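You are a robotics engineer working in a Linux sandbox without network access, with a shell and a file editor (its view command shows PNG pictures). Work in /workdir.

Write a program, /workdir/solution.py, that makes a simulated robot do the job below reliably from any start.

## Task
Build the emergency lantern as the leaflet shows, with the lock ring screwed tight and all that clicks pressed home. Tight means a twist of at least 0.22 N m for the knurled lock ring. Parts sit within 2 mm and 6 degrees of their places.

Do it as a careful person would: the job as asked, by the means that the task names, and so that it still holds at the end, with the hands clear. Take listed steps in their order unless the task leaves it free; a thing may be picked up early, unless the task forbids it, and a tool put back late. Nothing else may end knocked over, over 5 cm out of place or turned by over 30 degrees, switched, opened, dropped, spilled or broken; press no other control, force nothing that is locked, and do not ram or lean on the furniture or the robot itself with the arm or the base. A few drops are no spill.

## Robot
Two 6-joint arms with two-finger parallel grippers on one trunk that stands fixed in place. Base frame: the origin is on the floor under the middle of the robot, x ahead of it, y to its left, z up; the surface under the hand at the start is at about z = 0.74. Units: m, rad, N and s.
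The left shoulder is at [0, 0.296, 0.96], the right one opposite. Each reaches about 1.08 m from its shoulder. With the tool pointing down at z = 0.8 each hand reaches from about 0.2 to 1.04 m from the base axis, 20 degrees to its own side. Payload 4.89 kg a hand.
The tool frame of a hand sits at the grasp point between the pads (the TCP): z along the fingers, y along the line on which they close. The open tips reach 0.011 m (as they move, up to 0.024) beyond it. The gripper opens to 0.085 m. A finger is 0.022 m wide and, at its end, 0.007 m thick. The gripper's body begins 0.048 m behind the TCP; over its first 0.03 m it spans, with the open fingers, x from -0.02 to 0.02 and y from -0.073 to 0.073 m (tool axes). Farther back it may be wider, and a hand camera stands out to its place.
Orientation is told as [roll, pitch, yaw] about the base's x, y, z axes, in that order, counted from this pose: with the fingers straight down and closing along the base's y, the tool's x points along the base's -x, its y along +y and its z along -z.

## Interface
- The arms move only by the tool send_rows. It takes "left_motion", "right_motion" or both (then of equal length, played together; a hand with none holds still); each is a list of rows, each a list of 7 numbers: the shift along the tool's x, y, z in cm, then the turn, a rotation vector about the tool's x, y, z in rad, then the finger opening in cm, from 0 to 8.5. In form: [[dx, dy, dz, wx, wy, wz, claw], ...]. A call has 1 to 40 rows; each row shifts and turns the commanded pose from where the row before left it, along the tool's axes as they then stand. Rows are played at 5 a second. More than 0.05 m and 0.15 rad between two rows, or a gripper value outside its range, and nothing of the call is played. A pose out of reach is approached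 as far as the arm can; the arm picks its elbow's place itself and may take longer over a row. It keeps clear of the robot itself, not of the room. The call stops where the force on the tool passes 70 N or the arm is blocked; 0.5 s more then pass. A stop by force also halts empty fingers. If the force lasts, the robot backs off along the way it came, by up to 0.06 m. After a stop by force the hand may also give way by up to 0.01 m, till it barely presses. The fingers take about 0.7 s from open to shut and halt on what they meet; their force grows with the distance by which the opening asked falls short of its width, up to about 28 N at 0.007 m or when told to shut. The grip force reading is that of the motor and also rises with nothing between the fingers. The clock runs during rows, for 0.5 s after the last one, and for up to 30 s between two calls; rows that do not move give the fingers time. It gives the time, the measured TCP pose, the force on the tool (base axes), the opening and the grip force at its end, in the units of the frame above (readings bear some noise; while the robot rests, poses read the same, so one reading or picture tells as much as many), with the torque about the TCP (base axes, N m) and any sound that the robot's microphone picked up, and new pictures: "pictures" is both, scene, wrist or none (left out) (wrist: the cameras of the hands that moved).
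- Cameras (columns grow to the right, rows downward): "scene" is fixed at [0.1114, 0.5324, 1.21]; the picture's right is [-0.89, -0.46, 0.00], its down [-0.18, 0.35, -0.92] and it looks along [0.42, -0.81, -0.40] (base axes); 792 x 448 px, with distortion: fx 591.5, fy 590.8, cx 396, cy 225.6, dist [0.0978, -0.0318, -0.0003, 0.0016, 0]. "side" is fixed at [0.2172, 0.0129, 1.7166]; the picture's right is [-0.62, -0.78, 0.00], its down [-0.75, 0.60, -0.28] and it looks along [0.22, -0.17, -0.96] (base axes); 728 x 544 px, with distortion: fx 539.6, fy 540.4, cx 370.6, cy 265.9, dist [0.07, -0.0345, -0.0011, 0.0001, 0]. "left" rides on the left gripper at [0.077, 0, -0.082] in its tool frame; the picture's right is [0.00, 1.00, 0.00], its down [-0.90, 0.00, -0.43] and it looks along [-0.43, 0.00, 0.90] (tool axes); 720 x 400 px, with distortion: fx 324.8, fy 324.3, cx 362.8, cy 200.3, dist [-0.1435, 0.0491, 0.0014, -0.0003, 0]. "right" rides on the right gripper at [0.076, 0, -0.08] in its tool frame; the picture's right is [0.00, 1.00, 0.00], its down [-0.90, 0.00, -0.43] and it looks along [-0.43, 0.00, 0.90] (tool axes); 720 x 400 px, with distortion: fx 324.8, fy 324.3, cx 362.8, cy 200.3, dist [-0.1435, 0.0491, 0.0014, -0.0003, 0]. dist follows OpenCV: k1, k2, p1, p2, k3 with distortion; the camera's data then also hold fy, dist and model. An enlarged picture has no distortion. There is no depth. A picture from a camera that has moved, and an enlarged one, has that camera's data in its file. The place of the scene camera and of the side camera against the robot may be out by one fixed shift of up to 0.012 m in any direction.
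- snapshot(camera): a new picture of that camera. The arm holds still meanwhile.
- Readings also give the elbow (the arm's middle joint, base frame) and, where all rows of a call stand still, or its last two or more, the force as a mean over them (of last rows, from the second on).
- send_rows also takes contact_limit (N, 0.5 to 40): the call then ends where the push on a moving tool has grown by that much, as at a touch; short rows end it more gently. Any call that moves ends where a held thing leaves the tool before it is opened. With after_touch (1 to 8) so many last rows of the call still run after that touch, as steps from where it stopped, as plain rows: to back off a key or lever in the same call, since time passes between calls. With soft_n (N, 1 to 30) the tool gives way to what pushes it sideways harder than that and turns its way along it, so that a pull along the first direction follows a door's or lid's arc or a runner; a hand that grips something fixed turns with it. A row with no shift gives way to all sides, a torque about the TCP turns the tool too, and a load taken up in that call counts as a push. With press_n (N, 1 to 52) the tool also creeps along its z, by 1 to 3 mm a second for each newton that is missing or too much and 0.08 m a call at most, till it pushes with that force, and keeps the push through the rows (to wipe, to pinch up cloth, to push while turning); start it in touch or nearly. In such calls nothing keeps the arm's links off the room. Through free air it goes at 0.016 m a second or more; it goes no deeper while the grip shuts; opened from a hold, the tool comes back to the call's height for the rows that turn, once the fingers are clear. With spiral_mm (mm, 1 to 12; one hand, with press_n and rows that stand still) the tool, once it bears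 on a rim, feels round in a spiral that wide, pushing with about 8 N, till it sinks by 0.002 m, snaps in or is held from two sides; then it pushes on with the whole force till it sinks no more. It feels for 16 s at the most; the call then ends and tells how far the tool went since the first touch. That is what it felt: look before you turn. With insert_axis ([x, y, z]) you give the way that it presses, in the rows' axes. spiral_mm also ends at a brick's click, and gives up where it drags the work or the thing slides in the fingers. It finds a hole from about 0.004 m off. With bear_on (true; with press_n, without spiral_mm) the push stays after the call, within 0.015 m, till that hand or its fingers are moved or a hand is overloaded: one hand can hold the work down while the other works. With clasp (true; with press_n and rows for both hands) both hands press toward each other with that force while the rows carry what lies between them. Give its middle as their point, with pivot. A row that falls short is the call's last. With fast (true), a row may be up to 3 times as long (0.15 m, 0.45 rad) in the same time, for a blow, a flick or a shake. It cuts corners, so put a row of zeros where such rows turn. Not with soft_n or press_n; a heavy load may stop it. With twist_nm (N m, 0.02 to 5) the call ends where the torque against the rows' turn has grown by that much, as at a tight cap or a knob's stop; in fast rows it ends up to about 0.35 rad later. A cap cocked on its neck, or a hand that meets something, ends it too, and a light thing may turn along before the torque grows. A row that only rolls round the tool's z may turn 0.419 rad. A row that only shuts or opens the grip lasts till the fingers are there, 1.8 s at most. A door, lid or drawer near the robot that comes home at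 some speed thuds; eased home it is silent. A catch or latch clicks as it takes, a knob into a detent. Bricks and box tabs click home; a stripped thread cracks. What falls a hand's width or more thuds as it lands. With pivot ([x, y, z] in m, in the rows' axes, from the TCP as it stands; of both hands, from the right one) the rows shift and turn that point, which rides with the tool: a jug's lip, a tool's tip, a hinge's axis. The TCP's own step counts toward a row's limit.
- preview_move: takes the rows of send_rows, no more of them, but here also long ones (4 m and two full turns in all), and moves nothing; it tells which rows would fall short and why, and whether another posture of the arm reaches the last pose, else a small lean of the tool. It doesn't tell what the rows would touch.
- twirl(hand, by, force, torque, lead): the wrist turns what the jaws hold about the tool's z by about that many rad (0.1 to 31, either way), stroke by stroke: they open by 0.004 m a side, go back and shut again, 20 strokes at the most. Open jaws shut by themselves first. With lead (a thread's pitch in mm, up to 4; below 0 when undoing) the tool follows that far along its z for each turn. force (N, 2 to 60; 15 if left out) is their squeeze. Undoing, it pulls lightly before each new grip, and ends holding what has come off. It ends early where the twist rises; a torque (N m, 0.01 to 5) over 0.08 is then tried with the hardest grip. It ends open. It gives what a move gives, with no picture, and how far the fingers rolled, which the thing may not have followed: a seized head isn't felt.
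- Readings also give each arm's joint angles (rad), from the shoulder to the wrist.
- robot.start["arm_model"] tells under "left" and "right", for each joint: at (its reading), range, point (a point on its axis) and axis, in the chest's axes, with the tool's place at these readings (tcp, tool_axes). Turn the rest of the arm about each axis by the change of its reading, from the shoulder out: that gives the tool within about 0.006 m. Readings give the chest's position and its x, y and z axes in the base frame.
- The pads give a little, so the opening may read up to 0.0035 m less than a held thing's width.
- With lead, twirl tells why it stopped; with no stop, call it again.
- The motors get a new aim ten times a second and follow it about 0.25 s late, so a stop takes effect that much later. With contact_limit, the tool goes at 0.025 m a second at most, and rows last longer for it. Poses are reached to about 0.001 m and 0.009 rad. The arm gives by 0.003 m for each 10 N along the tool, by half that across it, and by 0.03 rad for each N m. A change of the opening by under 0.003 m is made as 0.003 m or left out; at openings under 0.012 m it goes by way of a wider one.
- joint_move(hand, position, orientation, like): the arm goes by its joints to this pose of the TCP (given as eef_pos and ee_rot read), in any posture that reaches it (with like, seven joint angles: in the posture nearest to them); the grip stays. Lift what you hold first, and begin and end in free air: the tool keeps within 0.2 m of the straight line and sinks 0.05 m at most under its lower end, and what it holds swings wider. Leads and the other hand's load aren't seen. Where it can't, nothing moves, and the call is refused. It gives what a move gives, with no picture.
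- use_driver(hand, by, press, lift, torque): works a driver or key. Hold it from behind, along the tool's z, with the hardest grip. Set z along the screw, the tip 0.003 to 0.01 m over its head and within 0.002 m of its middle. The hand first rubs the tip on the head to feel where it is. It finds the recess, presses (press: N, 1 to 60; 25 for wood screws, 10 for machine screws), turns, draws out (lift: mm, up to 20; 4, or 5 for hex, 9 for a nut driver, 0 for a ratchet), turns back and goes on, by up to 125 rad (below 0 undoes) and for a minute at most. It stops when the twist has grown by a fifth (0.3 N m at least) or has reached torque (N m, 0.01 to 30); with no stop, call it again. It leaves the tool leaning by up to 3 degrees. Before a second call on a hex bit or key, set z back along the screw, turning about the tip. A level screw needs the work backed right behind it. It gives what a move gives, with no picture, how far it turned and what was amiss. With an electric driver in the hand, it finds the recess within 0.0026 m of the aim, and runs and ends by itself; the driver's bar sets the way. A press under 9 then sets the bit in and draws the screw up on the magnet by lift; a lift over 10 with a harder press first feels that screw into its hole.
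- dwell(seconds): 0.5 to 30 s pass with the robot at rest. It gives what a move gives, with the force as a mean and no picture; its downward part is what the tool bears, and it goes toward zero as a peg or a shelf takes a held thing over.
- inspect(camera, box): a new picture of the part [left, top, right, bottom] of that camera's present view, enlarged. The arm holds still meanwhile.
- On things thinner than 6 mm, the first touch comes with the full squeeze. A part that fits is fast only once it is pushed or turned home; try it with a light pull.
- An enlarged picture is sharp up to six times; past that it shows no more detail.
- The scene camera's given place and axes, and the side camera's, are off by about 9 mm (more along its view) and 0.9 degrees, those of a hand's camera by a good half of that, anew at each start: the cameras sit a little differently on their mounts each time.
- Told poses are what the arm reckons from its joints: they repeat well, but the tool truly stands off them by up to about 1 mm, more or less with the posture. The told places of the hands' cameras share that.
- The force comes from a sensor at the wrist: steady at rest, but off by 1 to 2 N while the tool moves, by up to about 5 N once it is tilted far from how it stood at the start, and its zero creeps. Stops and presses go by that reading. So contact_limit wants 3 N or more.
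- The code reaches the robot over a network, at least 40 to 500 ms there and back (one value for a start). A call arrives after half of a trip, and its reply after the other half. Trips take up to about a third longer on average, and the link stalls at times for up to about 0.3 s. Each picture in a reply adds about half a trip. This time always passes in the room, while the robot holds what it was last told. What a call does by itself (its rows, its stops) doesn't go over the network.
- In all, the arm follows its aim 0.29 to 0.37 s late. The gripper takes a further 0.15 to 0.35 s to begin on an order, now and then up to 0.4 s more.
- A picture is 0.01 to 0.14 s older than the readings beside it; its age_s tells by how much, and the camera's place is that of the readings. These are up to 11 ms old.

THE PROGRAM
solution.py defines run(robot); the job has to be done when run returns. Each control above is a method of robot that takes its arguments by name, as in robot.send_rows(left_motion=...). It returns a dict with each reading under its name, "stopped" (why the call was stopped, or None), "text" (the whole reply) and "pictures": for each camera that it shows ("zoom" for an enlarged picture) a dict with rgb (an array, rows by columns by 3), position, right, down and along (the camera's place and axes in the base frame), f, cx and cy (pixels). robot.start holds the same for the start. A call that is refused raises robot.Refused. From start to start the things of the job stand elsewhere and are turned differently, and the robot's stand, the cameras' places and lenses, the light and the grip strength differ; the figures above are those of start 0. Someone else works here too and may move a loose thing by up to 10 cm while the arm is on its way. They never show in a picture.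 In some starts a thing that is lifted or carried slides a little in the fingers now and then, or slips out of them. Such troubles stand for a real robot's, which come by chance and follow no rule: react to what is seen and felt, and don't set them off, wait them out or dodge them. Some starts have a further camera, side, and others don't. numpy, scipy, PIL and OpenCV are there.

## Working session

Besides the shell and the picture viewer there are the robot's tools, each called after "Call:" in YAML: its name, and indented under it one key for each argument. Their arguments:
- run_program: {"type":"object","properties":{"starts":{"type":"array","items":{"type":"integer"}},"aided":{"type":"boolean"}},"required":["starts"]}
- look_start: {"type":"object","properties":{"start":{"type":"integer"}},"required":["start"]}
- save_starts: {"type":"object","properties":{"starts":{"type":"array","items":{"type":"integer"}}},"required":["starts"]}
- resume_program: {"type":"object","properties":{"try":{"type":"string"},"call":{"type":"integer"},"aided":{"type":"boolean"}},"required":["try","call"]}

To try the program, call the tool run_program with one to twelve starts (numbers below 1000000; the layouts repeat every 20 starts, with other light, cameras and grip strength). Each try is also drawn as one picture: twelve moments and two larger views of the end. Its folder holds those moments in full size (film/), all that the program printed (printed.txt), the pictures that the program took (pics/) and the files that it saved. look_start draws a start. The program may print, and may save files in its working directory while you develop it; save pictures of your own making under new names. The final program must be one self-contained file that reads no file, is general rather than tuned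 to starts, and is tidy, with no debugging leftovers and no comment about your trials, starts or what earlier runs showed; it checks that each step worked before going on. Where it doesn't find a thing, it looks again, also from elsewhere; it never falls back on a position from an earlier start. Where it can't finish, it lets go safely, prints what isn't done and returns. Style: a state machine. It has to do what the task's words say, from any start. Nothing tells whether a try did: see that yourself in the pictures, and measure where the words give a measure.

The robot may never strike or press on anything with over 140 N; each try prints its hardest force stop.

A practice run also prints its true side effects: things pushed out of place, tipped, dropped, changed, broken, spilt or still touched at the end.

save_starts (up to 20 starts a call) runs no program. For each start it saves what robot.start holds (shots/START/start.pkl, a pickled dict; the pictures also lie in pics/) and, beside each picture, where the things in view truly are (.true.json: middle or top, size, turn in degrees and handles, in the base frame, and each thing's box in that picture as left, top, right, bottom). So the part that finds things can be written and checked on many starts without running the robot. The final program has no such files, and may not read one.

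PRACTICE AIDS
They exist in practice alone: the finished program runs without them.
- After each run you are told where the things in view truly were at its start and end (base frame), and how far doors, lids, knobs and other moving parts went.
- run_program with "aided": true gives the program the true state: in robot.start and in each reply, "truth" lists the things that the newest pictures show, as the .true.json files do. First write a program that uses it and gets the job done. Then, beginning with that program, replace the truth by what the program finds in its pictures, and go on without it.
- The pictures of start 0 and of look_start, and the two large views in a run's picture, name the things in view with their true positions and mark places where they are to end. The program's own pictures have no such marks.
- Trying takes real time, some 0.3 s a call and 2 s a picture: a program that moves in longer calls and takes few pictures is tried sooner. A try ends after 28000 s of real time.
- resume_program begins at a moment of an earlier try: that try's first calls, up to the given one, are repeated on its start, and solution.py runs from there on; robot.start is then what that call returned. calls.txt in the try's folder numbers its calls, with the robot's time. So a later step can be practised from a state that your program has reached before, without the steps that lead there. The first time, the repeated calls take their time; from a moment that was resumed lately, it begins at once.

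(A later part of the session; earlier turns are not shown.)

```bash
cd /workdir; cat src/d_arm.py src/e_bench.py
```

```text
# ---------------------------------------------------------------- arms

class Link:
    """The connection to the robot; it keeps the newest reply."""

    def __init__(self, robot):
        self.robot, self.reply = robot, robot.start
        self.latched = False  # whether a catch has been heard to take, and none to let go since

    def call(self, control, **arguments):
        try:
            self.reply = {**self.reply, **getattr(self.robot, control)(**arguments)}
        except self.robot.Refused as refusal:
            raise Trouble(f'{control} was refused: {refusal}') from refusal
        for sound in re.findall('snap|click|pop', ' '.join(re.findall('^heard.*', self.reply['text'], re.M))):
            self.latched = sound != 'pop'
        return self.reply


class Arm:
    UPPER, FORE, OFFSET, WRIST, HAND = 0.425, 0.392, 0.134, 0.1, 0.242

    def __init__(self, link, name):
        start = link.robot.start
        model = start['arm_model'][name]
        self.link, self.name, self.side = link, name, 1 if name == 'left' else -1
        self.base = np.add(start['chest position'], model['point'][0])
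        self.rest = hand_down(self.base + [0.25, 0, 0.17])  # where the hand waits while the other one works
        self.limits = np.delete(np.array(model['range']), 2, 0)
        self.limits[2, 0], self.limits[4] = 0.15, (0.3, np.pi - 0.3)  # not with the elbow or the wrist stretched out
        self.lens = start['pictures'][name]
        self.camera = Camera()
        self.opening, self.aimed = WIDE_OPEN, self.tool
        self.part, self.grip = None, None  # what the hand holds, and the tool's pose in its frame
        self.span, self.imprint = 0, None  # the opening, and how the part looked, when it was taken

    def reading(self, key):
        return np.array(self.link.reply[f'{self.name}_{key}'])

    @property
    def tool(self):
        return pose(self.reading('eef_pos'), Rotation.from_euler('xyz', self.reading('ee_rot')).as_matrix() @ TOOL_DOWN)

    @property
    def width(self):
        return float(self.reading('width'))

    @property
    def carried(self):
        return self.tool @ inverse(self.grip)

    @property
    def slipped(self):
        """Whether the fingers have shut further than what they held would let them."""
        return self.part is not None and self.width < min(0.5 * self.span, self.span - 0.6 * MM)

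    @property
    def load(self):
        """Points on what the hand holds, in the tool's frame."""
        return apply(inverse(self.grip), self.part.mesh.cloud(8 * MM)) if self.part else np.zeros((0, 3))

    def posture(self, tools):
        """For tool poses (..., 4, 4): the joint angles, how far they are from their limits, and points along the links."""
        x, z = tools[..., :3, 0], tools[..., :3, 2]
        centre = tools[..., :3, 3] - self.HAND * z
        out = centre - self.base
        radius = np.maximum(norm(out[..., :2]), 1.01 * self.OFFSET)
        heading = np.arctan2(out[..., 1], out[..., 0]) + self.side * np.arcsin(self.OFFSET / radius)
        ahead = np.stack([np.cos(heading), np.sin(heading), 0 * heading], -1)
        left = np.cross(UP, ahead)
        wrist_axis = unit(np.cross(z, left))
        wrist = centre - self.WRIST * wrist_axis
        reach, height = ((wrist - self.base) * ahead).sum(-1), wrist[..., 2] - self.base[2]
        elbow = np.arccos(np.clip((reach ** 2 + height ** 2 - self.UPPER ** 2 - self.FORE ** 2)
                                  / (2 * self.UPPER * self.FORE), -1, 1))
        shoulder = np.arctan2(reach, height) - np.arctan2(self.FORE * np.sin(elbow), self.UPPER + self.FORE * np.cos(elbow))
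        pitch = shoulder + elbow + np.arctan2(wrist_axis[..., 2], (wrist_axis * ahead).sum(-1))
        bend = np.arccos(np.clip(-self.side * (z * left).sum(-1), -1, 1))
        roll = self.side * np.arctan2((np.cross(wrist_axis, x) * z).sum(-1), -(wrist_axis * x).sum(-1))
        angles = np.stack([-self.side * heading, shoulder, elbow, pitch, bend, roll], -1)
        spare = np.minimum(angles - self.limits[:, 0], self.limits[:, 1] - angles).min(-1)
        outward = self.side * left
        joint = self.base + self.UPPER * (np.sin(shoulder)[..., None] * ahead + np.cos(shoulder)[..., None] * UP)
        housing = wrist + self.OFFSET * outward
        links = [joint + 0.015 * outward, (joint + housing) / 2, housing + 0.015 * outward, (housing + wrist) / 2,
                 wrist - 0.012 * wrist_axis, (wrist + centre) / 2, centre - 0.012 * z, centre + 0.06 * z]
        return angles, spare, np.stack(links, -2)

    def line(self, start, goal, step=0.045, angle=0.14):
        """Poses from start (left out) to goal, turning the way round that the last joint allows."""
        (lean_a, yaw_a), (lean_b, yaw_b) = (lean_and_yaw(T[:3, :3] @ TOOL_DOWN) for T in (start, goal))
        change = np.diff(self.posture(np.array([start, goal]))[0], axis=0)[0]
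        by_joints = self.side * (change[5] - change[0])
        yaw = by_joints + wrapped(yaw_b - yaw_a - by_joints)
        shift = goal[:3, 3] - start[:3, 3]
        count = int(np.ceil(max(norm(shift) / step, (norm(lean_b - lean_a) + abs(yaw)) / angle, 1e-6)))
        shares = (np.r_[0.5:count, count] if count > 2 else np.arange(1, count + 1)) / count
        return [pose(start[:3, 3] + s * shift, turn(lean_a + s * (lean_b - lean_a)) @ turn([0, 0, yaw_a + s * yaw]) @ TOOL_DOWN)
                for s in shares]

    def send(self, rows, **options):
        """Plays rows of (shift, turn) with the present opening; returns why they were stopped, if they were."""
        for row in rows:
            self.aimed = self.aimed @ pose(row[:3], turn(row[3:]))
        rows = [[*(100 * float(v) for v in row[:3]), *map(float, row[3:]), 100 * self.opening] for row in rows]
        for k in range(0, len(rows), 40):
            if self.link.call('send_rows', **{f'{self.name}_motion': rows[k:k + 40]}, **options)['stopped']:
                break
        # The arm lands within a step of its resolution from the aim; only a larger miss is taken in full.
        miss = twist(inverse(self.aimed) @ self.tool)
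        miss *= np.repeat([1 if norm(part) > step else 0.25 for part, step in ((miss[:3], MM), (miss[3:], 0.009))], 3)
        self.aimed = self.aimed @ pose(miss[:3], turn(miss[3:]))
        if self.slipped:
            raise Missing(self.part)
        return self.link.reply['stopped']

    def follow(self, poses, **options):
        steps = [twist(inverse(a) @ b) for a, b in zip([self.aimed] + poses, poses)]
        return self.send(steps + [np.zeros(6)] * 2, **options)

    def glide(self, *goals, step=0.045):
        """Moves through free air along straight lines."""
        poses = []
        for goal in goals:
            poses += self.line(poses[-1] if poses else self.aimed, goal, step)
        stopped = self.follow(poses)
        if stopped:
            raise Trouble(stopped)

    def aim(self, goal):
        """Goes slowly to a pose close by, and makes up for a miss."""
        for _ in range(3):
            self.glide(goal, step=0.015)
            distance, angle = apart(self.tool, goal)
            if distance < 0.75 * MM and angle < 0.008:
                break

    def feel(self, goal, limit, step=2 * MM):
        """Moves straight toward a pose until the push has grown by limit; returns whether it did."""
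        return bool(self.follow(self.line(self.aimed, goal, step), contact_limit=limit))

    def set_opening(self, opening):
        self.opening = float(np.clip(opening, 0, WIDE_OPEN))
        return self.send([np.zeros(6)] * 2)

    def preview(self, tool):
        """The camera's whole view as it would be with the hand at that pose, for its geometry only."""
        lens, held = self.lens, [(self.part.mesh, tool @ inverse(self.grip))]
        return View(lens['rgb'], lens['f'], (lens['cx'], lens['cy']), tool, self.width, self.camera, held)

    def picture(self, centre=None, size=None, box=None):
        """An enlarged picture about `size` high round a point, or of a box of the plain picture."""
        lens = self.lens
        if box is None:
            point = apply(inverse(self.tool @ self.camera.mount), centre)
            depth = max(point[2], 0.05)
            middle = cv2.projectPoints(np.array([[*point[:2], depth]]), np.zeros(3), np.zeros(3),
                                       np.array([[lens['f'], 0, lens['cx']], [0, lens['f'], lens['cy']], [0, 0, 1]]),
                                       np.array(lens['dist']))[0].ravel()
            whole = np.array(lens['rgb'].shape[1::-1])
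            half = whole / 2 * np.clip(size * lens['f'] / depth / whole[1], 1 / 6, 1)
            middle = np.clip(middle, half, whole - half)
            box = [*(middle - half), *(middle + half)]
        for _ in range(3):
            before = self.tool
            shot = self.link.call('inspect', camera=self.name, box=[int(round(v)) for v in box])['pictures']['zoom']
            distance, angle = apart(before, self.tool)
            if distance < 0.25 * MM and angle < 0.0021:
                break
        held = [(self.part.mesh, self.carried)] if self.part else []
        return View(shot['rgb'], shot['f'], (shot['cx'], shot['cy']), self.tool, self.width, self.camera, held)


# ---------------------------------------------------------------- the bench

class Bench:
    """What is known to stand where."""

    def __init__(self):
        self.boards, self.poses, self.built = [], {}, []

    @property
    def gap(self):
        """The middle of the strip of table between the boards."""
        return (self.boards[0][:3, 3] + self.boards[1][:3, 3]) / 2

    def things(self, *without):
        return [(PARTS[name].mesh, T) for name, T in self.poses.items() if name not in without] + list(zip(STANDS, self.boards))

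    def group(self, name):
        """The parts that move together with this one."""
        return self.built if name in self.built else [name]

    def put(self, name, T):
        change = T @ inverse(self.poses.setdefault(name, T))
        for member in self.group(name):
            self.poses[member] = change @ self.poses[member]

    def seat(self, part):
        return self.poses[part.host] @ part.seat if part.host else self.work_spot(part)

    def seated(self, part, T):
        seat = self.seat(part)
        return norm(apply(T, part.middle) - apply(seat, part.middle)) < 2.5 * MM and part.same_way(T, seat, 0.1)

    def work_spot(self, part):
        """Where the lantern is built: on the table between the boards, clear of loose parts."""
        terrain, points = Terrain(self, part.name), part.mesh.cloud(8 * MM)
        spots = [self.gap + [x, y, 0] for x in (-0.07, -0.05, -0.09, -0.02, 0.02) for y in (0.01, -0.015, 0.035)]
        return pose(max(spots, key=lambda spot: sum(terrain.room(points + spot, margin).min() > -MM for margin in (4, 12, 22))))


@lru_cache(None)
def hand_points(narrow_mm, wide_mm):
    """Points on the finger ends, close together, and on the rest of the hand, as it goes from one opening to another."""
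    fine = np.vstack([gripper_mesh(opening).cloud(3 * MM) for opening in {narrow_mm, wide_mm}])
    coarse, limit = gripper_mesh(wide_mm).cloud(8 * MM), tip_of(wide_mm * MM) - 30 * MM
    return np.float32(fine[fine[:, 2] > limit]), np.float32(coarse[coarse[:, 2] <= limit])


class Terrain:
    """How high everything stands, as a map, with the leaflet, the cloth and the wall as places to keep out of."""

    def __init__(self, bench, *without):
        right = bench.boards[0][:3, 3]
        self.corner = right[:2] + [-0.45, -0.3]
        x, y = np.ogrid[-0.45:0.45:MM, -0.3:0.9:MM]
        leaflet = np.minimum((x - 0.195) * 2.1, 0.27) * ((y > -0.03) & (y < 0.48))
        cloth = np.minimum(2 * np.minimum(y - 0.62, x + 0.06), 0.14)
        self.heights = np.float32(TABLE + np.maximum(np.maximum(leaflet, cloth), y < -0.243))
        self.wall = right[1] - 0.243
        drawn = np.zeros_like(self.heights)
        faces = np.concatenate([apply(T, mesh.points)[mesh.quads[mesh.normals @ T[2, :3] > 0.05]]
                                for mesh, T in bench.things(*without) + [(BOARD.mesh, T) for T in bench.boards]])
        for face in faces[np.argsort(faces[..., 2].max(1))]:
            cv2.fillConvexPoly(drawn, np.int32((face[:, 1::-1] - self.corner[::-1]) / MM * 16), float(face[:, 2].max()), shift=4)
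        self.heights = np.maximum(self.heights, drawn)
        self.widened = {0: self.heights}

    def room(self, points, margin_mm):
        """How far points are above whatever stands within a margin of them."""
        if margin_mm not in self.widened:
            form = cv2.MORPH_ELLIPSE if margin_mm < 8 else cv2.MORPH_RECT
            self.widened[margin_mm] = cv2.dilate(self.heights, cv2.getStructuringElement(form, (2 * margin_mm + 1,) * 2))
        i, j = (np.clip(((points[..., k] - float(self.corner[k])) / MM + 0.5).astype(np.int32), 0, self.heights.shape[k] - 1) for k in (0, 1))
        return points[..., 2] - self.widened[margin_mm][i, j]

    def clears(self, tools, points, margin_mm, over):
        """For each tool pose, whether the points of the hand keep clear."""
        tools = np.float32(tools)
        return self.room(points @ tools[:, :3, :3].transpose(0, 2, 1) + tools[:, None, :3, 3], margin_mm).min(1) > over

    def reachable(self, arm, tools, reserve=1):
        """For each tool pose, whether the arm gets there with its links clear; a goal wants more reserve than a path."""
        _, spare, links = arm.posture(tools)
        from_other_hand = norm(np.minimum(links - arm.rest[:3, 3] * [1, -1, 1], [np.inf, np.inf, 0])).min(-1)
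        return (spare > 0.04 + 0.11 * reserve) & (self.room(links, 40).min(-1) > 0.04 + 0.01 * reserve) \
            & (links[..., 1].min(-1) > self.wall + 0.062 + 0.003 * reserve) & (from_other_hand > 0.14 + 0.03 * reserve)

    def passable(self, arm, tools, margin_mm, reserve=1):
        """For each tool pose, whether the arm and the hand, with what it holds, have room there."""
        points = np.vstack([gripper_mesh(round(opening / MM)).cloud(8 * MM) for opening in {arm.width, arm.opening}] + [arm.load])
        return self.reachable(arm, tools, reserve) & self.clears(tools, points, margin_mm, margin_mm * MM)

    def route(self, arm, goal):
        """Way points to a goal: straight if that is free, else up, over and down."""
        start = arm.tool

        def free(a, b, margin_mm, floor=0.):
            tools = np.array([a] + arm.line(a, b, 0.015, 0.1))
            lowest = (tools[:, 2, :3] @ np.vstack([arm.load, [0, 0, 0.025]]).T).min(1) + tools[:, 2, 3]
            return lowest.min() > floor and self.passable(arm, tools, margin_mm, 0).all()

        def drawn_in(T, height, pull):
            toward = unit((arm.base - T[:3, 3]) * [1, 1, 0]) + [0, 0.5 * (T[1, 3] < self.wall + 0.2), 0]
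            return pose([*(T[:3, 3] + pull * toward)[:2], max(height, T[2, 3])], T[:3, :3])

        # Long moves stay higher than any loose part, which may have been put somewhere else meanwhile.
        floor = TABLE + 0.07 if apart(start, goal)[0] > 0.1 else 0
        if free(start, goal, 10, floor):
            return [goal]
        for pull in (0, 0.04, 0.08, 0.14, 0.2):
            for height in np.arange(min(start[2, 3], goal[2, 3]), 1.16, 0.025):
                ups = [[raised(T, 0.5 * max(height - T[2, 3], 0)), drawn_in(T, height, pull)] for T in (start, goal)]
                if free(ups[0][1], ups[1][1], 15, floor) and (pull == 0 or all(free(*pair, 4) for pair in ups)):
                    return (ups[0] + ups[1][::-1] if pull else [ups[0][1], ups[1][1]]) + [goal]
        raise Trouble('there is no free way for the arm')


def way_out(tool):
    """Upward, as nearly as the hand can go without brushing what lies between its fingers."""
    return unit(UP - tool[..., :3, 1] * tool[..., 2:3, 1])


@dataclass
class Plan:
    arm: Arm
    grip: np.ndarray  # the tool's pose in the part's frame
    width: float
    gap: float  # between each pad and the part as the hand comes down
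    origin: np.ndarray  # the part's pose where the hand takes it
    place: np.ndarray  # and where it lets go
    room: float  # how far each pad may back off there
    purpose: str  # 'fit' it in its seat, lay it down to 'regrip' it, or just 'shift' it out of a corner
    cost: float


class Holds:
    """All grips on a part at one pose, and what each would cost each arm; a cost is a lower bound until it is checked."""
    CLEARANCES = (2.5, 1, 0.7, 1), (4, 2, 1.2, 0.3), (7, 4, 2, 0)  # gap, margin beside, margin below, cost

    def __init__(self, terrain, arms, grips, widths, ways, rise):
        self.terrain, self.tools, self.widths = terrain, ways[:, None] @ grips, widths
        tilt = np.arccos(np.clip(-self.tools[..., 2, 2], -1, 1))
        left = (tilt < np.radians(62)) & (abs(self.tools[..., 2, 1]) < 0.45)
        for width in np.unique(self.widths):
            chosen = left & (self.widths == width)
            corners = np.unique(gripper_mesh(round(width / MM)).points, axis=0)
            left[chosen] = terrain.clears(self.tools[chosen], np.float32(corners), 1, 0.7 * MM)
        self.costs, self.gaps = np.full((len(arms), *left.shape), np.inf), np.zeros(left.shape)
        tools = self.tools[left]
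        for costs, arm in zip(self.costs, arms):
            angles = arm.posture(tools)[0]
            strain = 1.5 * tilt[left] ** 2 + 0.8 * ramp(angles[:, 2], 0.8, 0.3) + 0.01 * angles[:, 5] ** 2
            costs[left] = np.where(terrain.reachable(arm, tools) & terrain.reachable(arm, raised(tools, rise)), strain, np.inf)

    @property
    def bounds(self):
        """For each arm and grip, the cost with the part the best way round."""
        return self.costs.min(1)

    def check(self, arms, grips):
        """Works out the room for the best way round of these grips; returns whether that was known of all."""
        ways = self.costs[arms, :, grips].argmin(1)
        ways, grips = np.unique([ways, grips], axis=1)
        ways, grips = (index[self.gaps[ways, grips] == 0] for index in (ways, grips))
        for width in np.unique(self.widths[grips]):
            chosen = self.widths[grips] == width
            tools, extra, gaps = self.tools[ways[chosen], grips[chosen]], np.full(chosen.sum(), np.inf), np.full(chosen.sum(), -1.)
            left = np.arange(len(tools))
            for gap, beside, below, cost in self.CLEARANCES:
                fingers, body = hand_points(round(width / MM), round(width / MM + 2 * gap))
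                for back in (0, 0.02):
                    left = left[self.terrain.clears(shifted(tools[left], back * way_out(tools[left])), fingers, beside, below * MM)]
                left = left[self.terrain.clears(tools[left], body, beside + 3, below * MM + MM)]
                extra[left], gaps[left] = cost, gap * MM
            self.costs[:, ways[chosen], grips[chosen]] += extra
            self.gaps[ways[chosen], grips[chosen]] = gaps
        return not len(grips)

    def chosen(self, arm, grip):
        way = self.costs[arm, :, grip].argmin()
        return self.tools[way, grip], self.gaps[way, grip]


class Planner:
    """Chooses an arm and a grip that suit both where a part lies and where it is to go."""
    DETOUR = 3  # the cost of setting the part down on the way

    def __init__(self, bench, arms, part):
        self.bench, self.arms, self.part = bench, arms, part
        self.terrain = Terrain(bench, part.name)
        (self.grips, self.widths, self.flaws), self.ways = part.grips, part.symmetries

    def holds(self, T, rise=0.07):
        return Holds(self.terrain, self.arms, self.grips, self.widths, T @ self.ways, rise)

    def free_spots(self, count):
        """Level places to set the part down, with room all round, between the boards if possible."""
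        x, y = np.mgrid[-0.15:0.12:0.01, -0.33:0.33:0.01]
        spots = self.bench.gap + np.column_stack([x.ravel(), y.ravel(), 0 * x.ravel()])
        spots[:, 2] -= self.terrain.room(spots, 0)
        rim = np.vstack([circle(share * (self.part.mesh.radius + 5 * MM), n=24) for share in (0.35, 0.7, 1)]) @ np.eye(2, 3)
        spots = spots[(abs(self.terrain.room(spots[:, None] + rim, 2)).max(1) < MM) & (spots[:, 2] < BOARD_TOP + MM)]
        room = sum(self.terrain.room(spots, margin) > -8 * MM for margin in (25, 35, 45, 60, 75)) - 6 * norm(spots - self.bench.gap)
        chosen = []
        for spot in spots[np.argsort(-room)]:
            if len(chosen) < count and all(norm(spot - other) > 0.1 for other in chosen):
                chosen.append(spot)
        return chosen

    def bounds(self, here, there):
        return here.bounds + there.bounds + self.flaws

    def between(self, here, there, purpose):
        """The cheapest plan with a grip that has room at both ends, or None."""
        while True:
            total = self.bounds(here, there)
            best = np.argsort(total, axis=None)[:min(40, np.isfinite(total).sum())]
            if not len(best):
                return None
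            arms, grips = np.unravel_index(best, total.shape)
            if all([end.check(arms[:1], grips[:1]) for end in (here, there)]):
                (tool, gap), (goal, room) = (end.chosen(arms[0], grips[0]) for end in (here, there))
                origin = self.bench.poses[self.part.name]
                grip = inverse(origin) @ tool
                return Plan(self.arms[arms[0]], grip, self.widths[grips[0]], gap, origin, goal @ inverse(grip), room, purpose, total.min())
            here.check(arms, grips)
            there.check(arms, grips)

    def cost(self, here, there):
        plan = self.between(here, there, 'regrip')
        return plan.cost if plan else np.inf

    def plan(self):
        """The first move of the cheapest way to the seat, by way of up to two other places."""
        part, here = self.part, self.holds(self.bench.poses[self.part.name])
        end = self.holds(self.bench.seat(part), part.entry + 0.04)
        plans = [plan for plan in [self.between(here, end, 'fit')] if plan]
        if all(plan.cost > 6.5 for plan in plans):
            yaws = [0] if part.ways == ROUND else np.arange(8) * np.pi / 4
            stops = [self.holds(part.placed(spot, lying(side, yaw))) for spot in self.free_spots(3) for side in part.stands for yaw in yaws]
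            onward = [self.DETOUR + self.cost(stop, end) for stop in stops]
            for stop, rest in zip(stops, onward):
                plan = self.between(here, stop, 'regrip')
                if plan:
                    further = [self.DETOUR + self.bounds(stop, other).min() + last for other, last in zip(stops, onward) if last < rest - self.DETOUR]
                    plan.cost += min([rest] + further)
                    plans.append(plan)
        plans = [plan for plan in plans if plan.cost < np.inf] or self.shifts()
        if not plans:
            raise Trouble(f'no grip takes the {part.name} to its seat')
        return min(plans, key=lambda plan: plan.cost)

    def shifts(self):
        """Plans that take the part to a free spot and leave it lying on the same side."""
        part, T = self.part, self.bench.poses[self.part.name]
        (self.grips, self.widths, self.flaws), self.ways = part.pinches(T), np.eye(4)[None]
        here, spots = self.holds(T), self.free_spots(2)
        stops = (self.holds(part.placed(spot, turn(yaw * UP) @ R)) for spot in spots for yaw in (0, 2, 4) for R in (part.level(T), T[:3, :3]))
        return [plan for plan in (self.between(here, stop, 'shift') for stop in stops) if plan]
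```

```bash
cd /workdir; cat src/f_workshop.py
```

```text
# ---------------------------------------------------------------- moving and looking

class Workshop:
    """Takes the hands from place to place, looks at things, and keeps the bench up to date."""
    SEEN = 0.4  # the score from which a part counts as found

    def __init__(self, robot):
        self.link, self.bench = Link(robot), Bench()
        self.arms = self.right, self.left = Arm(self.link, 'right'), Arm(self.link, 'left')

    @property
    def holder(self):
        return next((arm for arm in self.arms if arm.part), None)

    def park(self, arm):
        if apart(arm.tool, arm.rest)[0] > 0.02:
            arm.glide(*Terrain(self.bench).route(arm, arm.rest))

    def travel(self, arm, goal):
        self.park(self.left if arm is self.right else self.right)
        arm.glide(*Terrain(self.bench).route(arm, goal))

    def over(self, arm, tool, way, least):
        """The first pose with room all round on the way out from a pose."""
        tools = np.array([shifted(tool, distance * way) for distance in np.arange(least, 0.17, 0.005)])
        terrain = Terrain(self.bench)
        return tools[np.argmax(terrain.passable(arm, tools, 12, 0) * 2 + terrain.passable(arm, tools, 3, 0))]

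    def withdraw(self, arm):
        arm.glide(self.over(arm, arm.tool, UP if arm.part else way_out(arm.tool), 0.02), step=0.015)

    def overview(self, arm, x, y, yaw):
        """A picture from high over the table, for when nothing is known of it yet."""
        arm.glide(raised(arm.tool, max(0, 1.1 - arm.tool[2, 3])), hand_down([x, y, 1.13], yaw * arm.side))
        return arm.picture(box=[0, 0, 720, 400])

    def calibrate(self, arm):
        """Fits the hand's camera to its finger pads, with the table behind them."""
        attempts = []
        for y, yaw in product((-0.33, -0.22, -0.27) if arm is self.right else (0.1, 0.2, 0), (0, 0.6)):
            arm.camera = Camera()
            arm.camera.balance(self.overview(arm, 0.46, y, yaw).rgb)
            boxes = [170, 190, 570, 400], [110, 220, 340, 400], [400, 220, 630, 400]
            attempts.append((arm.camera.calibrate([arm.picture(box=box) for box in boxes]), arm.camera))
            note('calibrated', arm.name, f'{attempts[-1][0]:.2f}')
            if attempts[-1][0] > 0.72:
                break
        support, arm.camera = max(attempts, key=first)
        if support < 0.5:
            raise Trouble(f'the {arm.name} camera does not show its fingers clearly')

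    def find_boards(self):
        views = [arm.picture(box=[0, 0, 720, 400]) for arm in self.arms]
        for x, yaw in ((0.56, 0), (0.4, 0), (0.5, -0.6), (None, None)):
            self.bench.boards = boards_in(views)
            if self.bench.boards:
                return
            if x:
                views += [self.overview(self.left, x, 0.1, yaw), self.overview(self.right, x, -0.3, yaw)]
        raise Trouble('the parts boards are nowhere to be seen')

    def scan(self, arm, centre, yaws):
        """Pictures of the table round a point, from two or more sides."""
        views, terrain = [], Terrain(self.bench)
        for yaw in yaws:
            ahead = turn(yaw * UP)[:, 0]
            tools = np.array([hand_down(centre - (0.093 + short) * ahead + [0, aside, 0.259], yaw)
                              for aside in (0, 0.03, 0.06, 0.1) for short in (0, 0.04, 0.08)])
            fine = terrain.passable(arm, tools, 15)
            if fine.any():
                self.travel(arm, tools[np.argmax(fine)])
                views += [arm.picture(centre + distance * ahead + 0.01 * UP, 0.23) for distance in (-0.095, 0.085)]
        return views

    def survey(self):
        """Notes where the parts lie."""
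        bench = self.bench
        right, middle, left = bench.boards[0][:3, 3], bench.gap, bench.boards[1][:3, 3]
        views = self.scan(self.right, right, (0, -1.57)) + self.scan(self.right, middle, (-0.6, 1)) + self.scan(self.left, left, (0, 1.57))
        bench.boards = [Search(BOARD, views, []).fitted(T, (8, 4, 2, 1), [0.01, 0.01, 0.5 * MM, 0.001, 0.001, 0.05])[1] for T in bench.boards]
        for name in EASIEST_FIRST:
            centre = right if name in LAMP_PARTS else middle if name == 'chassis' else left
            score, T = self.search(PARTS[name], views).within(centre[:2] - [0.19, 0.21], centre[:2] + [0.18, 0.21], PARTS[name].rests)
            note('survey', name, score, T, [])
            if score > 0.6 * self.SEEN:
                bench.poses[name] = T

    def search(self, part, views, *without):
        return Search(part, views, self.bench.things(part.name, *without))

    def areas(self, part):
        """Yields (views, low corner, high corner): round the place where a part was last seen, then all over the bench."""
        bench = self.bench
        last = bench.poses[part.name][:3, 3] * [1, 1, 0] + TABLE * UP if part.name in bench.poses else bench.gap
        for centre, reach in ((last, 0.14), *((bench.gap + [0, y, 0], 0.21) for y in (0, -0.22, 0.22))):
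            arm = self.holder or min(self.arms, key=lambda arm: norm(arm.base - centre))
            yield self.scan(arm, centre, np.array([-0.7, 0.2, 1.2]) * arm.side), centre[:2] - reach, centre[:2] + reach

    def find(self, part):
        """Looks for a loose part: lying as usual, lying any other way, and lying on the lantern."""
        bench = self.bench
        tops = [bench.poses[name][2, 3] + height for name, height in (('chassis', 0.016), ('deck', 0.012)) if name in bench.built]
        others = tuple(side for side in SIDES if side not in part.rests)
        for views, low, high in self.areas(part):
            search, found = self.search(part, views), (0, None)
            tries = [(low, high, part.rests), (low, high, others)]
            tries += [(*(bench.poses['chassis'][:2, 3] + [[-0.07], [0.07]]), tuple(SIDES), top) for top in tops[-1:]]
            for where in tries:
                if found[0] < 1.5 * self.SEEN:
                    found = max(found, search.within(*where), key=first)
            note('find', part.name, *found, views)
            if found[0] > self.SEEN:
                bench.poses[part.name] = found[1]
                return
        raise Trouble(f'the {part.name} is nowhere to be seen')

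    def find_lantern(self):
        """Looks for what is built so far, by its outermost large part."""
        bench = self.bench
        part = PARTS['shell' if 'shell' in bench.built else 'chassis']
        before = bench.poses[part.name]
        for views, low, high in self.areas(part):
            score, T = self.search(part, views, *bench.built).within(low, high, ('bottom',), before[2, 3])
            note('lantern', part.name, score, T, views)
            if score > 0.5 * self.SEEN:
                yaw = lean_and_yaw(before[:3, :3])[1]
                yaw += wrapped(2 * (lean_and_yaw(T[:3, :3])[1] - yaw)) / 2
                bench.put(part.name, pose([*apply(T, part.middle)[:2], before[2, 3]], turn(yaw * UP)))
                return self.refit(part, views)
        raise Trouble('the lantern is nowhere to be seen')

    def viewpoints(self, arm, part, count):
        """Poses from which the hand's camera sees a part close up, from sides as different as can be."""
        point, radius = apply(self.bench.poses[part.name], part.mesh.middle), part.mesh.radius
        options = list(product(np.arange(12) * np.pi / 6, (0.35, 0), (0, 0.04, 0.09), (0, -0.07, 0.07)))
        tools = np.array([hand_down(point, yaw) @ pose(R=turn([0, -lean, 0])) @ pose([0, aside, -0.055 - radius - back])
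                          for yaw, lean, back, aside in options])
        rays = unit((tools @ arm.camera.mount)[:, :3, 3] - point)
        sight = Terrain(self.bench, part.name).room(point + rays[:, None] * np.arange(radius, 0.15, 0.005)[:, None], 2)
        costs = np.array([0.5 * (0.35 - lean) + 4 * back + 2 * abs(aside) for _, lean, back, aside in options]) + (sight.min(1) < 0)
        costs[~Terrain(self.bench).passable(arm, tools, 15)] = np.inf
        chosen = []
        for _ in range(count):
            best = np.argmin(costs + 1.5 * np.max(rays @ rays[chosen].T, axis=1, initial=0))
            if costs[best] < np.inf:
                chosen.append(best)
                costs[best] = np.inf
        rolls = arm.posture(tools)[0][:, 5]
        return tools[sorted(chosen, key=lambda k: -abs(rolls[k] - rolls[chosen].min()))]

    def picture_of(self, arm, part):
        T = arm.carried if part is arm.part else self.bench.poses[part.name]
        return arm.picture(apply(T, part.mesh.middle), 0.025 + 1.7 * part.mesh.radius)

    def locate(self, arm, part):
        """Looks at a loose part from three sides and notes how it lies."""
        views = []
        for tool in self.viewpoints(arm, part, 3):
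            self.travel(arm, tool)
            views.append(self.picture_of(arm, part))
        search = self.search(part, views)
        score, T = search.polished(search.fitted(self.bench.poses[part.name], (4, 2, 1, 0.6)), tuple(SIDES))
        note('locate', part.name, score, T, views)
        if score < self.SEEN:
            raise Missing(part)
        self.bench.poses[part.name] = T

    def refit(self, part, views):
        """Notes where a part is now, which may have shifted and turned a little, but has not tipped."""
        search = self.search(part, views)
        score, T = search.fitted(self.bench.poses[part.name], (3, 1.5, 0.8, 0.5), (3 * MM, 3 * MM, 0.7 * MM, 1e-4, 1e-4, 0.04))
        note('refit', part.name, score, T, views, self.bench.poses[part.name])
        note('outline', f'{search.outline(T):.2f}')
        if search.outline(T) < self.SEEN:
            raise Missing(part)
        self.bench.put(part.name, T)

    def confirm(self, arm, part):
        """Makes sure with one more picture that nobody has moved a loose part since it was located."""
        search, before = self.search(part, [self.picture_of(arm, part)]), self.bench.poses[part.name]
        score, T = search.fitted(before, (2, 1, 0.5), (2 * MM, 2 * MM, 0.01 * MM, 1e-4, 1e-4, 0.01))
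        note('refit', part.name, score, T, search.views, before)
        note('outline', f'{search.outline(T):.2f}')
        if search.outline(T) < 0.5 or norm(apply(T, part.middle) - apply(before, part.middle)) > 2.5 * MM:
            raise Missing(part)

    def outlook(self, arm, hover, host):
        """A pose near hover, with the hand turned the same way, from which the fingers hide little of the host."""
        aside = unit(hover[:3, 1] * [1, 1, 0])
        ahead, T = np.cross(UP, aside), self.bench.poses[host.name]
        tools = np.array([shifted(hover, 0.05 * UP + x * ahead + y * aside) for y in (0, -0.06, 0.06) for x in (-0.03, 0.02, -0.07, 0.06)])
        tools, shown = [*tools[Terrain(self.bench).passable(arm, tools, 12)], hover], []
        for view in map(arm.preview, tools):
            edges = Edges(view, host.mesh, T, view.hand + self.bench.things(host.name), 150)
            normals = edges.normals[edges.outline]
            shown.append(np.linalg.eigvalsh(normals.T @ normals)[0] * edges.spacing / view.scale(T[:3, 3]))
        note('shown', f'{(np.array(shown) / MM).round().astype(int)}')
        return tools[np.argmax(np.array(shown) >= 0.6 * max(shown))]

    def check_grip(self, arm, closely=False):
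        """Looks at how the part sits between the fingers; returns whether it has slid."""
        part = arm.part
        view = self.picture_of(arm, part)
        move = arm.imprint.follow(view)
        if move is not None:
            arm.grip = arm.grip @ inverse(move)
        if move is not None or closely:
            search, frame, slack = self.search(part, [view]), view.tool @ pose(0.012 * UP), (0.12 * MM, 0.15 * MM, 0.08 * MM, 0.002, 0.003, 0.002)
            fits = [search.judged(fit(part.mesh, shifted(arm.carried, off * MM * view.pose[:3, 1]), [view], frame, slack,
                                      np.array([1, 0.6, 0.4]) * MM, search.blockers)) for off in (0, -1, 1)]
            score, T = max((fits[0][0] + 0.2, fits[0][1]), *fits[1:], key=first)
            note('grip', part.name, score, T, [view], arm.carried, frame)
            arm.grip = inverse(T) @ view.tool
        note('held', part.name, 0, arm.carried, [] if closely or move is not None else [view])
        return move is not None


class Handling(Workshop):
    """Picks parts up, sets them down and fits them."""
    HOME = 2.3 * MM  # how far over its seat a part may feel to be and still count as home
    TIGHT = 0.3  # the least twist that the ring has to stand, in N m: what is asked, and the thread's friction

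    def pick(self, part, plan):
        arm = plan.arm
        arm.opening = min(plan.width + 2 * plan.gap, WIDE_OPEN)
        tool = plan.origin @ plan.grip
        way = way_out(tool)
        self.travel(arm, self.over(arm, tool, way, 0.03))
        self.confirm(arm, part)
        arm.aim(shifted(tool, (norm((arm.tool - tool)[:3, 3]) - 8 * MM) * way))
        arm.feel(tool, 5, 4 * MM)
        note('reach', tool, arm)
        if norm((arm.tool - tool)[:3, 3]) > 3 * MM:
            raise Trouble(f'the fingers met something on the way to the {part.name}')
        off = twist(inverse(tool) @ arm.tool) * [1, 0, 1, 0, 1, 0]
        arm.set_opening(0)
        note('closed', tool, arm)
        narrowest = part.size.min() if plan.purpose == 'shift' else plan.width
        if not narrowest - 4 * MM < arm.width < plan.width + 1.5 * MM:
            raise Trouble(f'the fingers did not close on the {part.name}')
        arm.part, arm.grip, arm.span = part, plan.grip @ pose(off[:3], turn(off[3:])), arm.width
        del self.bench.poses[part.name]
        view = self.picture_of(arm, part)
        note('taken', part.name, 0, arm.carried, [view])
        arm.imprint = Imprint(view, (part.mesh, arm.carried), self.search(part, [view]).blockers(view))
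        arm.feel(raised(arm.aimed, 0.015), 15, 3 * MM)
        arm.glide(self.over(arm, arm.tool, UP, 0.02))
        self.check_grip(arm, closely=plan.purpose != 'shift')

    def unload(self, arm):
        """Notes that the hand holds its part no longer."""
        self.bench.poses[arm.part.name], arm.part = arm.carried, None

    def release(self, arm, room):
        self.unload(arm)
        arm.set_opening(arm.width + 2 * room)
        self.withdraw(arm)

    def set_down(self, plan):
        arm = plan.arm
        self.travel(arm, self.over(arm, plan.place @ arm.grip, UP, 0.03))
        self.check_grip(arm)
        arm.aim(raised(plan.place @ arm.grip, 12 * MM))
        arm.feel(raised(plan.place @ arm.grip, -4 * MM), 3, MM)
        note('down', plan.place @ arm.grip, arm)
        self.release(arm, plan.room)

    def push(self, arm, level, force):
        """Pushes straight down with that force; returns how far above a level the hand comes to rest."""
        arm.feel(raised(arm.aimed, level - arm.aimed[2, 3] - 3 * MM - 0.4 * MM * force), force, 1.5 * MM)
        note('push', raised(arm.aimed, level - arm.aimed[2, 3]), arm, force)
        return arm.tool[2, 3] - level

    def insert(self, plan, way):
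        """Puts the part in the hand into its seat, turned that way round."""
        arm, part = plan.arm, plan.arm.part
        host = PARTS[part.host]

        def goal(height=0.):
            return raised(self.bench.seat(part) @ way @ arm.grip, height)

        hover = self.over(arm, goal(), UP, part.entry + 0.02)
        self.travel(arm, self.outlook(arm, hover, host))
        self.refit(host, [self.picture_of(arm, host)])
        self.check_grip(arm)
        self.travel(arm, goal(hover[2, 3] - goal()[2, 3]))
        for _ in range(3):
            arm.aim(goal(part.entry + 4 * MM))
            if not self.check_grip(arm):
                break
        note('aim', goal(), arm)
        level = goal()[2, 3]
        self.push(arm, level, 5)
        if self.push(arm, level, 10) > part.loose + self.HOME:
            arm.send([np.zeros(6)] * 2, press_n=10, spiral_mm=3, insert_axis=(-arm.tool[2, :3]).tolist())
            note('spiral', goal(), arm)
            if self.push(arm, level, 10) > part.loose + self.HOME and not self.link.latched:
                raise Trouble(f'the {part.name} does not go into its seat')
        self.release(arm, plan.room)
        self.bench.poses[part.name] = self.bench.seat(part) @ way

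    def handiest(self, options):
        """Of lists of tool poses, one that an arm reaches in full, and that arm."""
        terrain = Terrain(self.bench)
        found = [(abs(arm.posture(tools)[0][:, 5]).max() + 5 * apart(arm.tool, tools[0])[0], arm, tools)
                 for tools in options for arm in self.arms if terrain.reachable(arm, np.vstack([tools, raised(tools, 0.06)])).all()]
        if not found:
            raise Trouble('no hand gets at the lantern')
        return min(found, key=first)[1:]

    def press(self, part):
        """Presses on a part with the finger tips until it has clicked and sinks no further."""
        height, opening = np.array(part.press) * MM
        seat, terrain = self.bench.seat(part), Terrain(self.bench, part.name)
        fingers, body = hand_points(round(opening / MM), round(opening / MM))
        yaws = np.arange(4) * np.pi / 2 if opening == 0 else (0, np.pi)
        for aside in np.array([0, 3, 6]) * MM * np.sign(part.seat[0, 3]):
            tools = np.array([seat @ hand_down([aside, 0, height + tip_of(opening)], yaw) for yaw in yaws])
            tools = tools[terrain.clears(raised(tools, 2 * MM), fingers, 2, 0) & terrain.clears(tools, body, 3, MM)]
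            if len(tools):
                break
        arm, (tool,) = self.handiest(tools[:, None])
        arm.opening = opening
        self.travel(arm, self.over(arm, tool, UP, part.loose + 0.02))
        for attempt, force in enumerate((22, 22, 26, 28, 34, 36, None)):
            arm.aim(raised(tool, part.loose + 5 * MM))
            proud = self.push(arm, tool[2, 3], 4)
            if not force or not -self.HOME < proud < part.loose + self.HOME + MM or self.link.latched and proud < self.HOME:
                break
            if attempt % 2 and not opening:
                # Giving way sideways lets a part that is wedged on the lead-in of its socket slip to the middle.
                arm.send([np.zeros(6)] * 10, press_n=force, soft_n=1.5)
                note('soft', tool, arm, force)
                arm.glide(raised(arm.tool, 2 * MM), step=0.004)
            else:
                self.push(arm, tool[2, 3], force)
        self.withdraw(arm)
        if abs(proud) > self.HOME or not self.link.latched:
            raise Trouble(f'the {part.name} does not click home')

    def screw(self, ring):
        """Turns the ring down in strokes that miss the fuse holder, bearing on it so that the lantern stays put."""
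        seat, width, stroke = self.bench.seat(ring), ring.size[0], 1.4
        sweeps = [np.array([seat @ hand_down((5 * MM + tip_of(width)) * UP, middle + share * stroke) for share in (0.5, 0, -0.5)])
                  for middle in (0, np.pi)]
        arm, (start, _, _) = self.handiest(sweeps)
        arm.opening = width + 10 * MM
        self.travel(arm, self.over(arm, start, UP, 0.03))
        arm.aim(raised(start, 0.02))
        if arm.feel(start, 5, 4 * MM):
            raise Trouble('the fingers met something on the way to the ring')
        for _ in range(18):
            arm.aim(start)
            zero = arm.reading('moment')[2]
            arm.set_opening(0)
            if abs(arm.width - width) > 3.5 * MM:
                raise Trouble('the fingers did not close on the ring')
            arm.send([np.zeros(6)] * 3, press_n=12)
            arm.send([[0, 0, 0, 0, 0, stroke / 20]] * 20, press_n=12, twist_nm=0.15)
            # A stop by twist turns the hand back a little, so the last degrees go in short steps without one.
            most = 0
            for _ in range(10):
                note('stroke', start, arm, round(arm.reading('moment')[2] - zero, 2))
                now = arm.reading('moment')[2] - zero
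                slipping, most = now < most > self.TIGHT, max(most, now)
                if slipping or now > 1.25 * self.TIGHT or apart(arm.tool, start)[1] > stroke - 0.05:
                    break
                arm.send([[0, 0, 0, 0, 0, 0.02]] * 2 + [np.zeros(6)] * 2, press_n=11)
            arm.set_opening(width + 10 * MM)
            if most > self.TIGHT:
                return self.withdraw(arm)
        raise Trouble('the ring does not get tight')

    def verify(self, arm, part):
        """Looks from two sides at whether a part sits in its seat."""
        host = PARTS[part.host]
        views, wide, arm.opening = [], [], WIDE_OPEN
        for tool in self.viewpoints(arm, part, 2):
            self.travel(arm, tool)
            views.append(self.picture_of(arm, part))
            wide.append(self.picture_of(arm, host))
        self.refit(host, wide)
        expected, search = self.bench.poses[part.name], self.search(part, views)
        score, T = search.fitted(expected, (1.5, 1, 0.6), np.repeat([0.6 * MM, 0.01], 3))
        note('seated', part.name, score, T, views, expected)
        note('outline', f'{search.outline(T):.2f}')
        score, T = max((score + 0.15, T), *(search.fitted(raised(expected, rise), (4, 2, 1, 0.5)) for rise in (0, 5 * MM)), key=first)
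        note('free', part.name, score, T, [], expected)
        if search.outline(T) < self.SEEN or not self.bench.seated(part, T):
            raise Trouble(f'the {part.name} does not sit in its seat')
```

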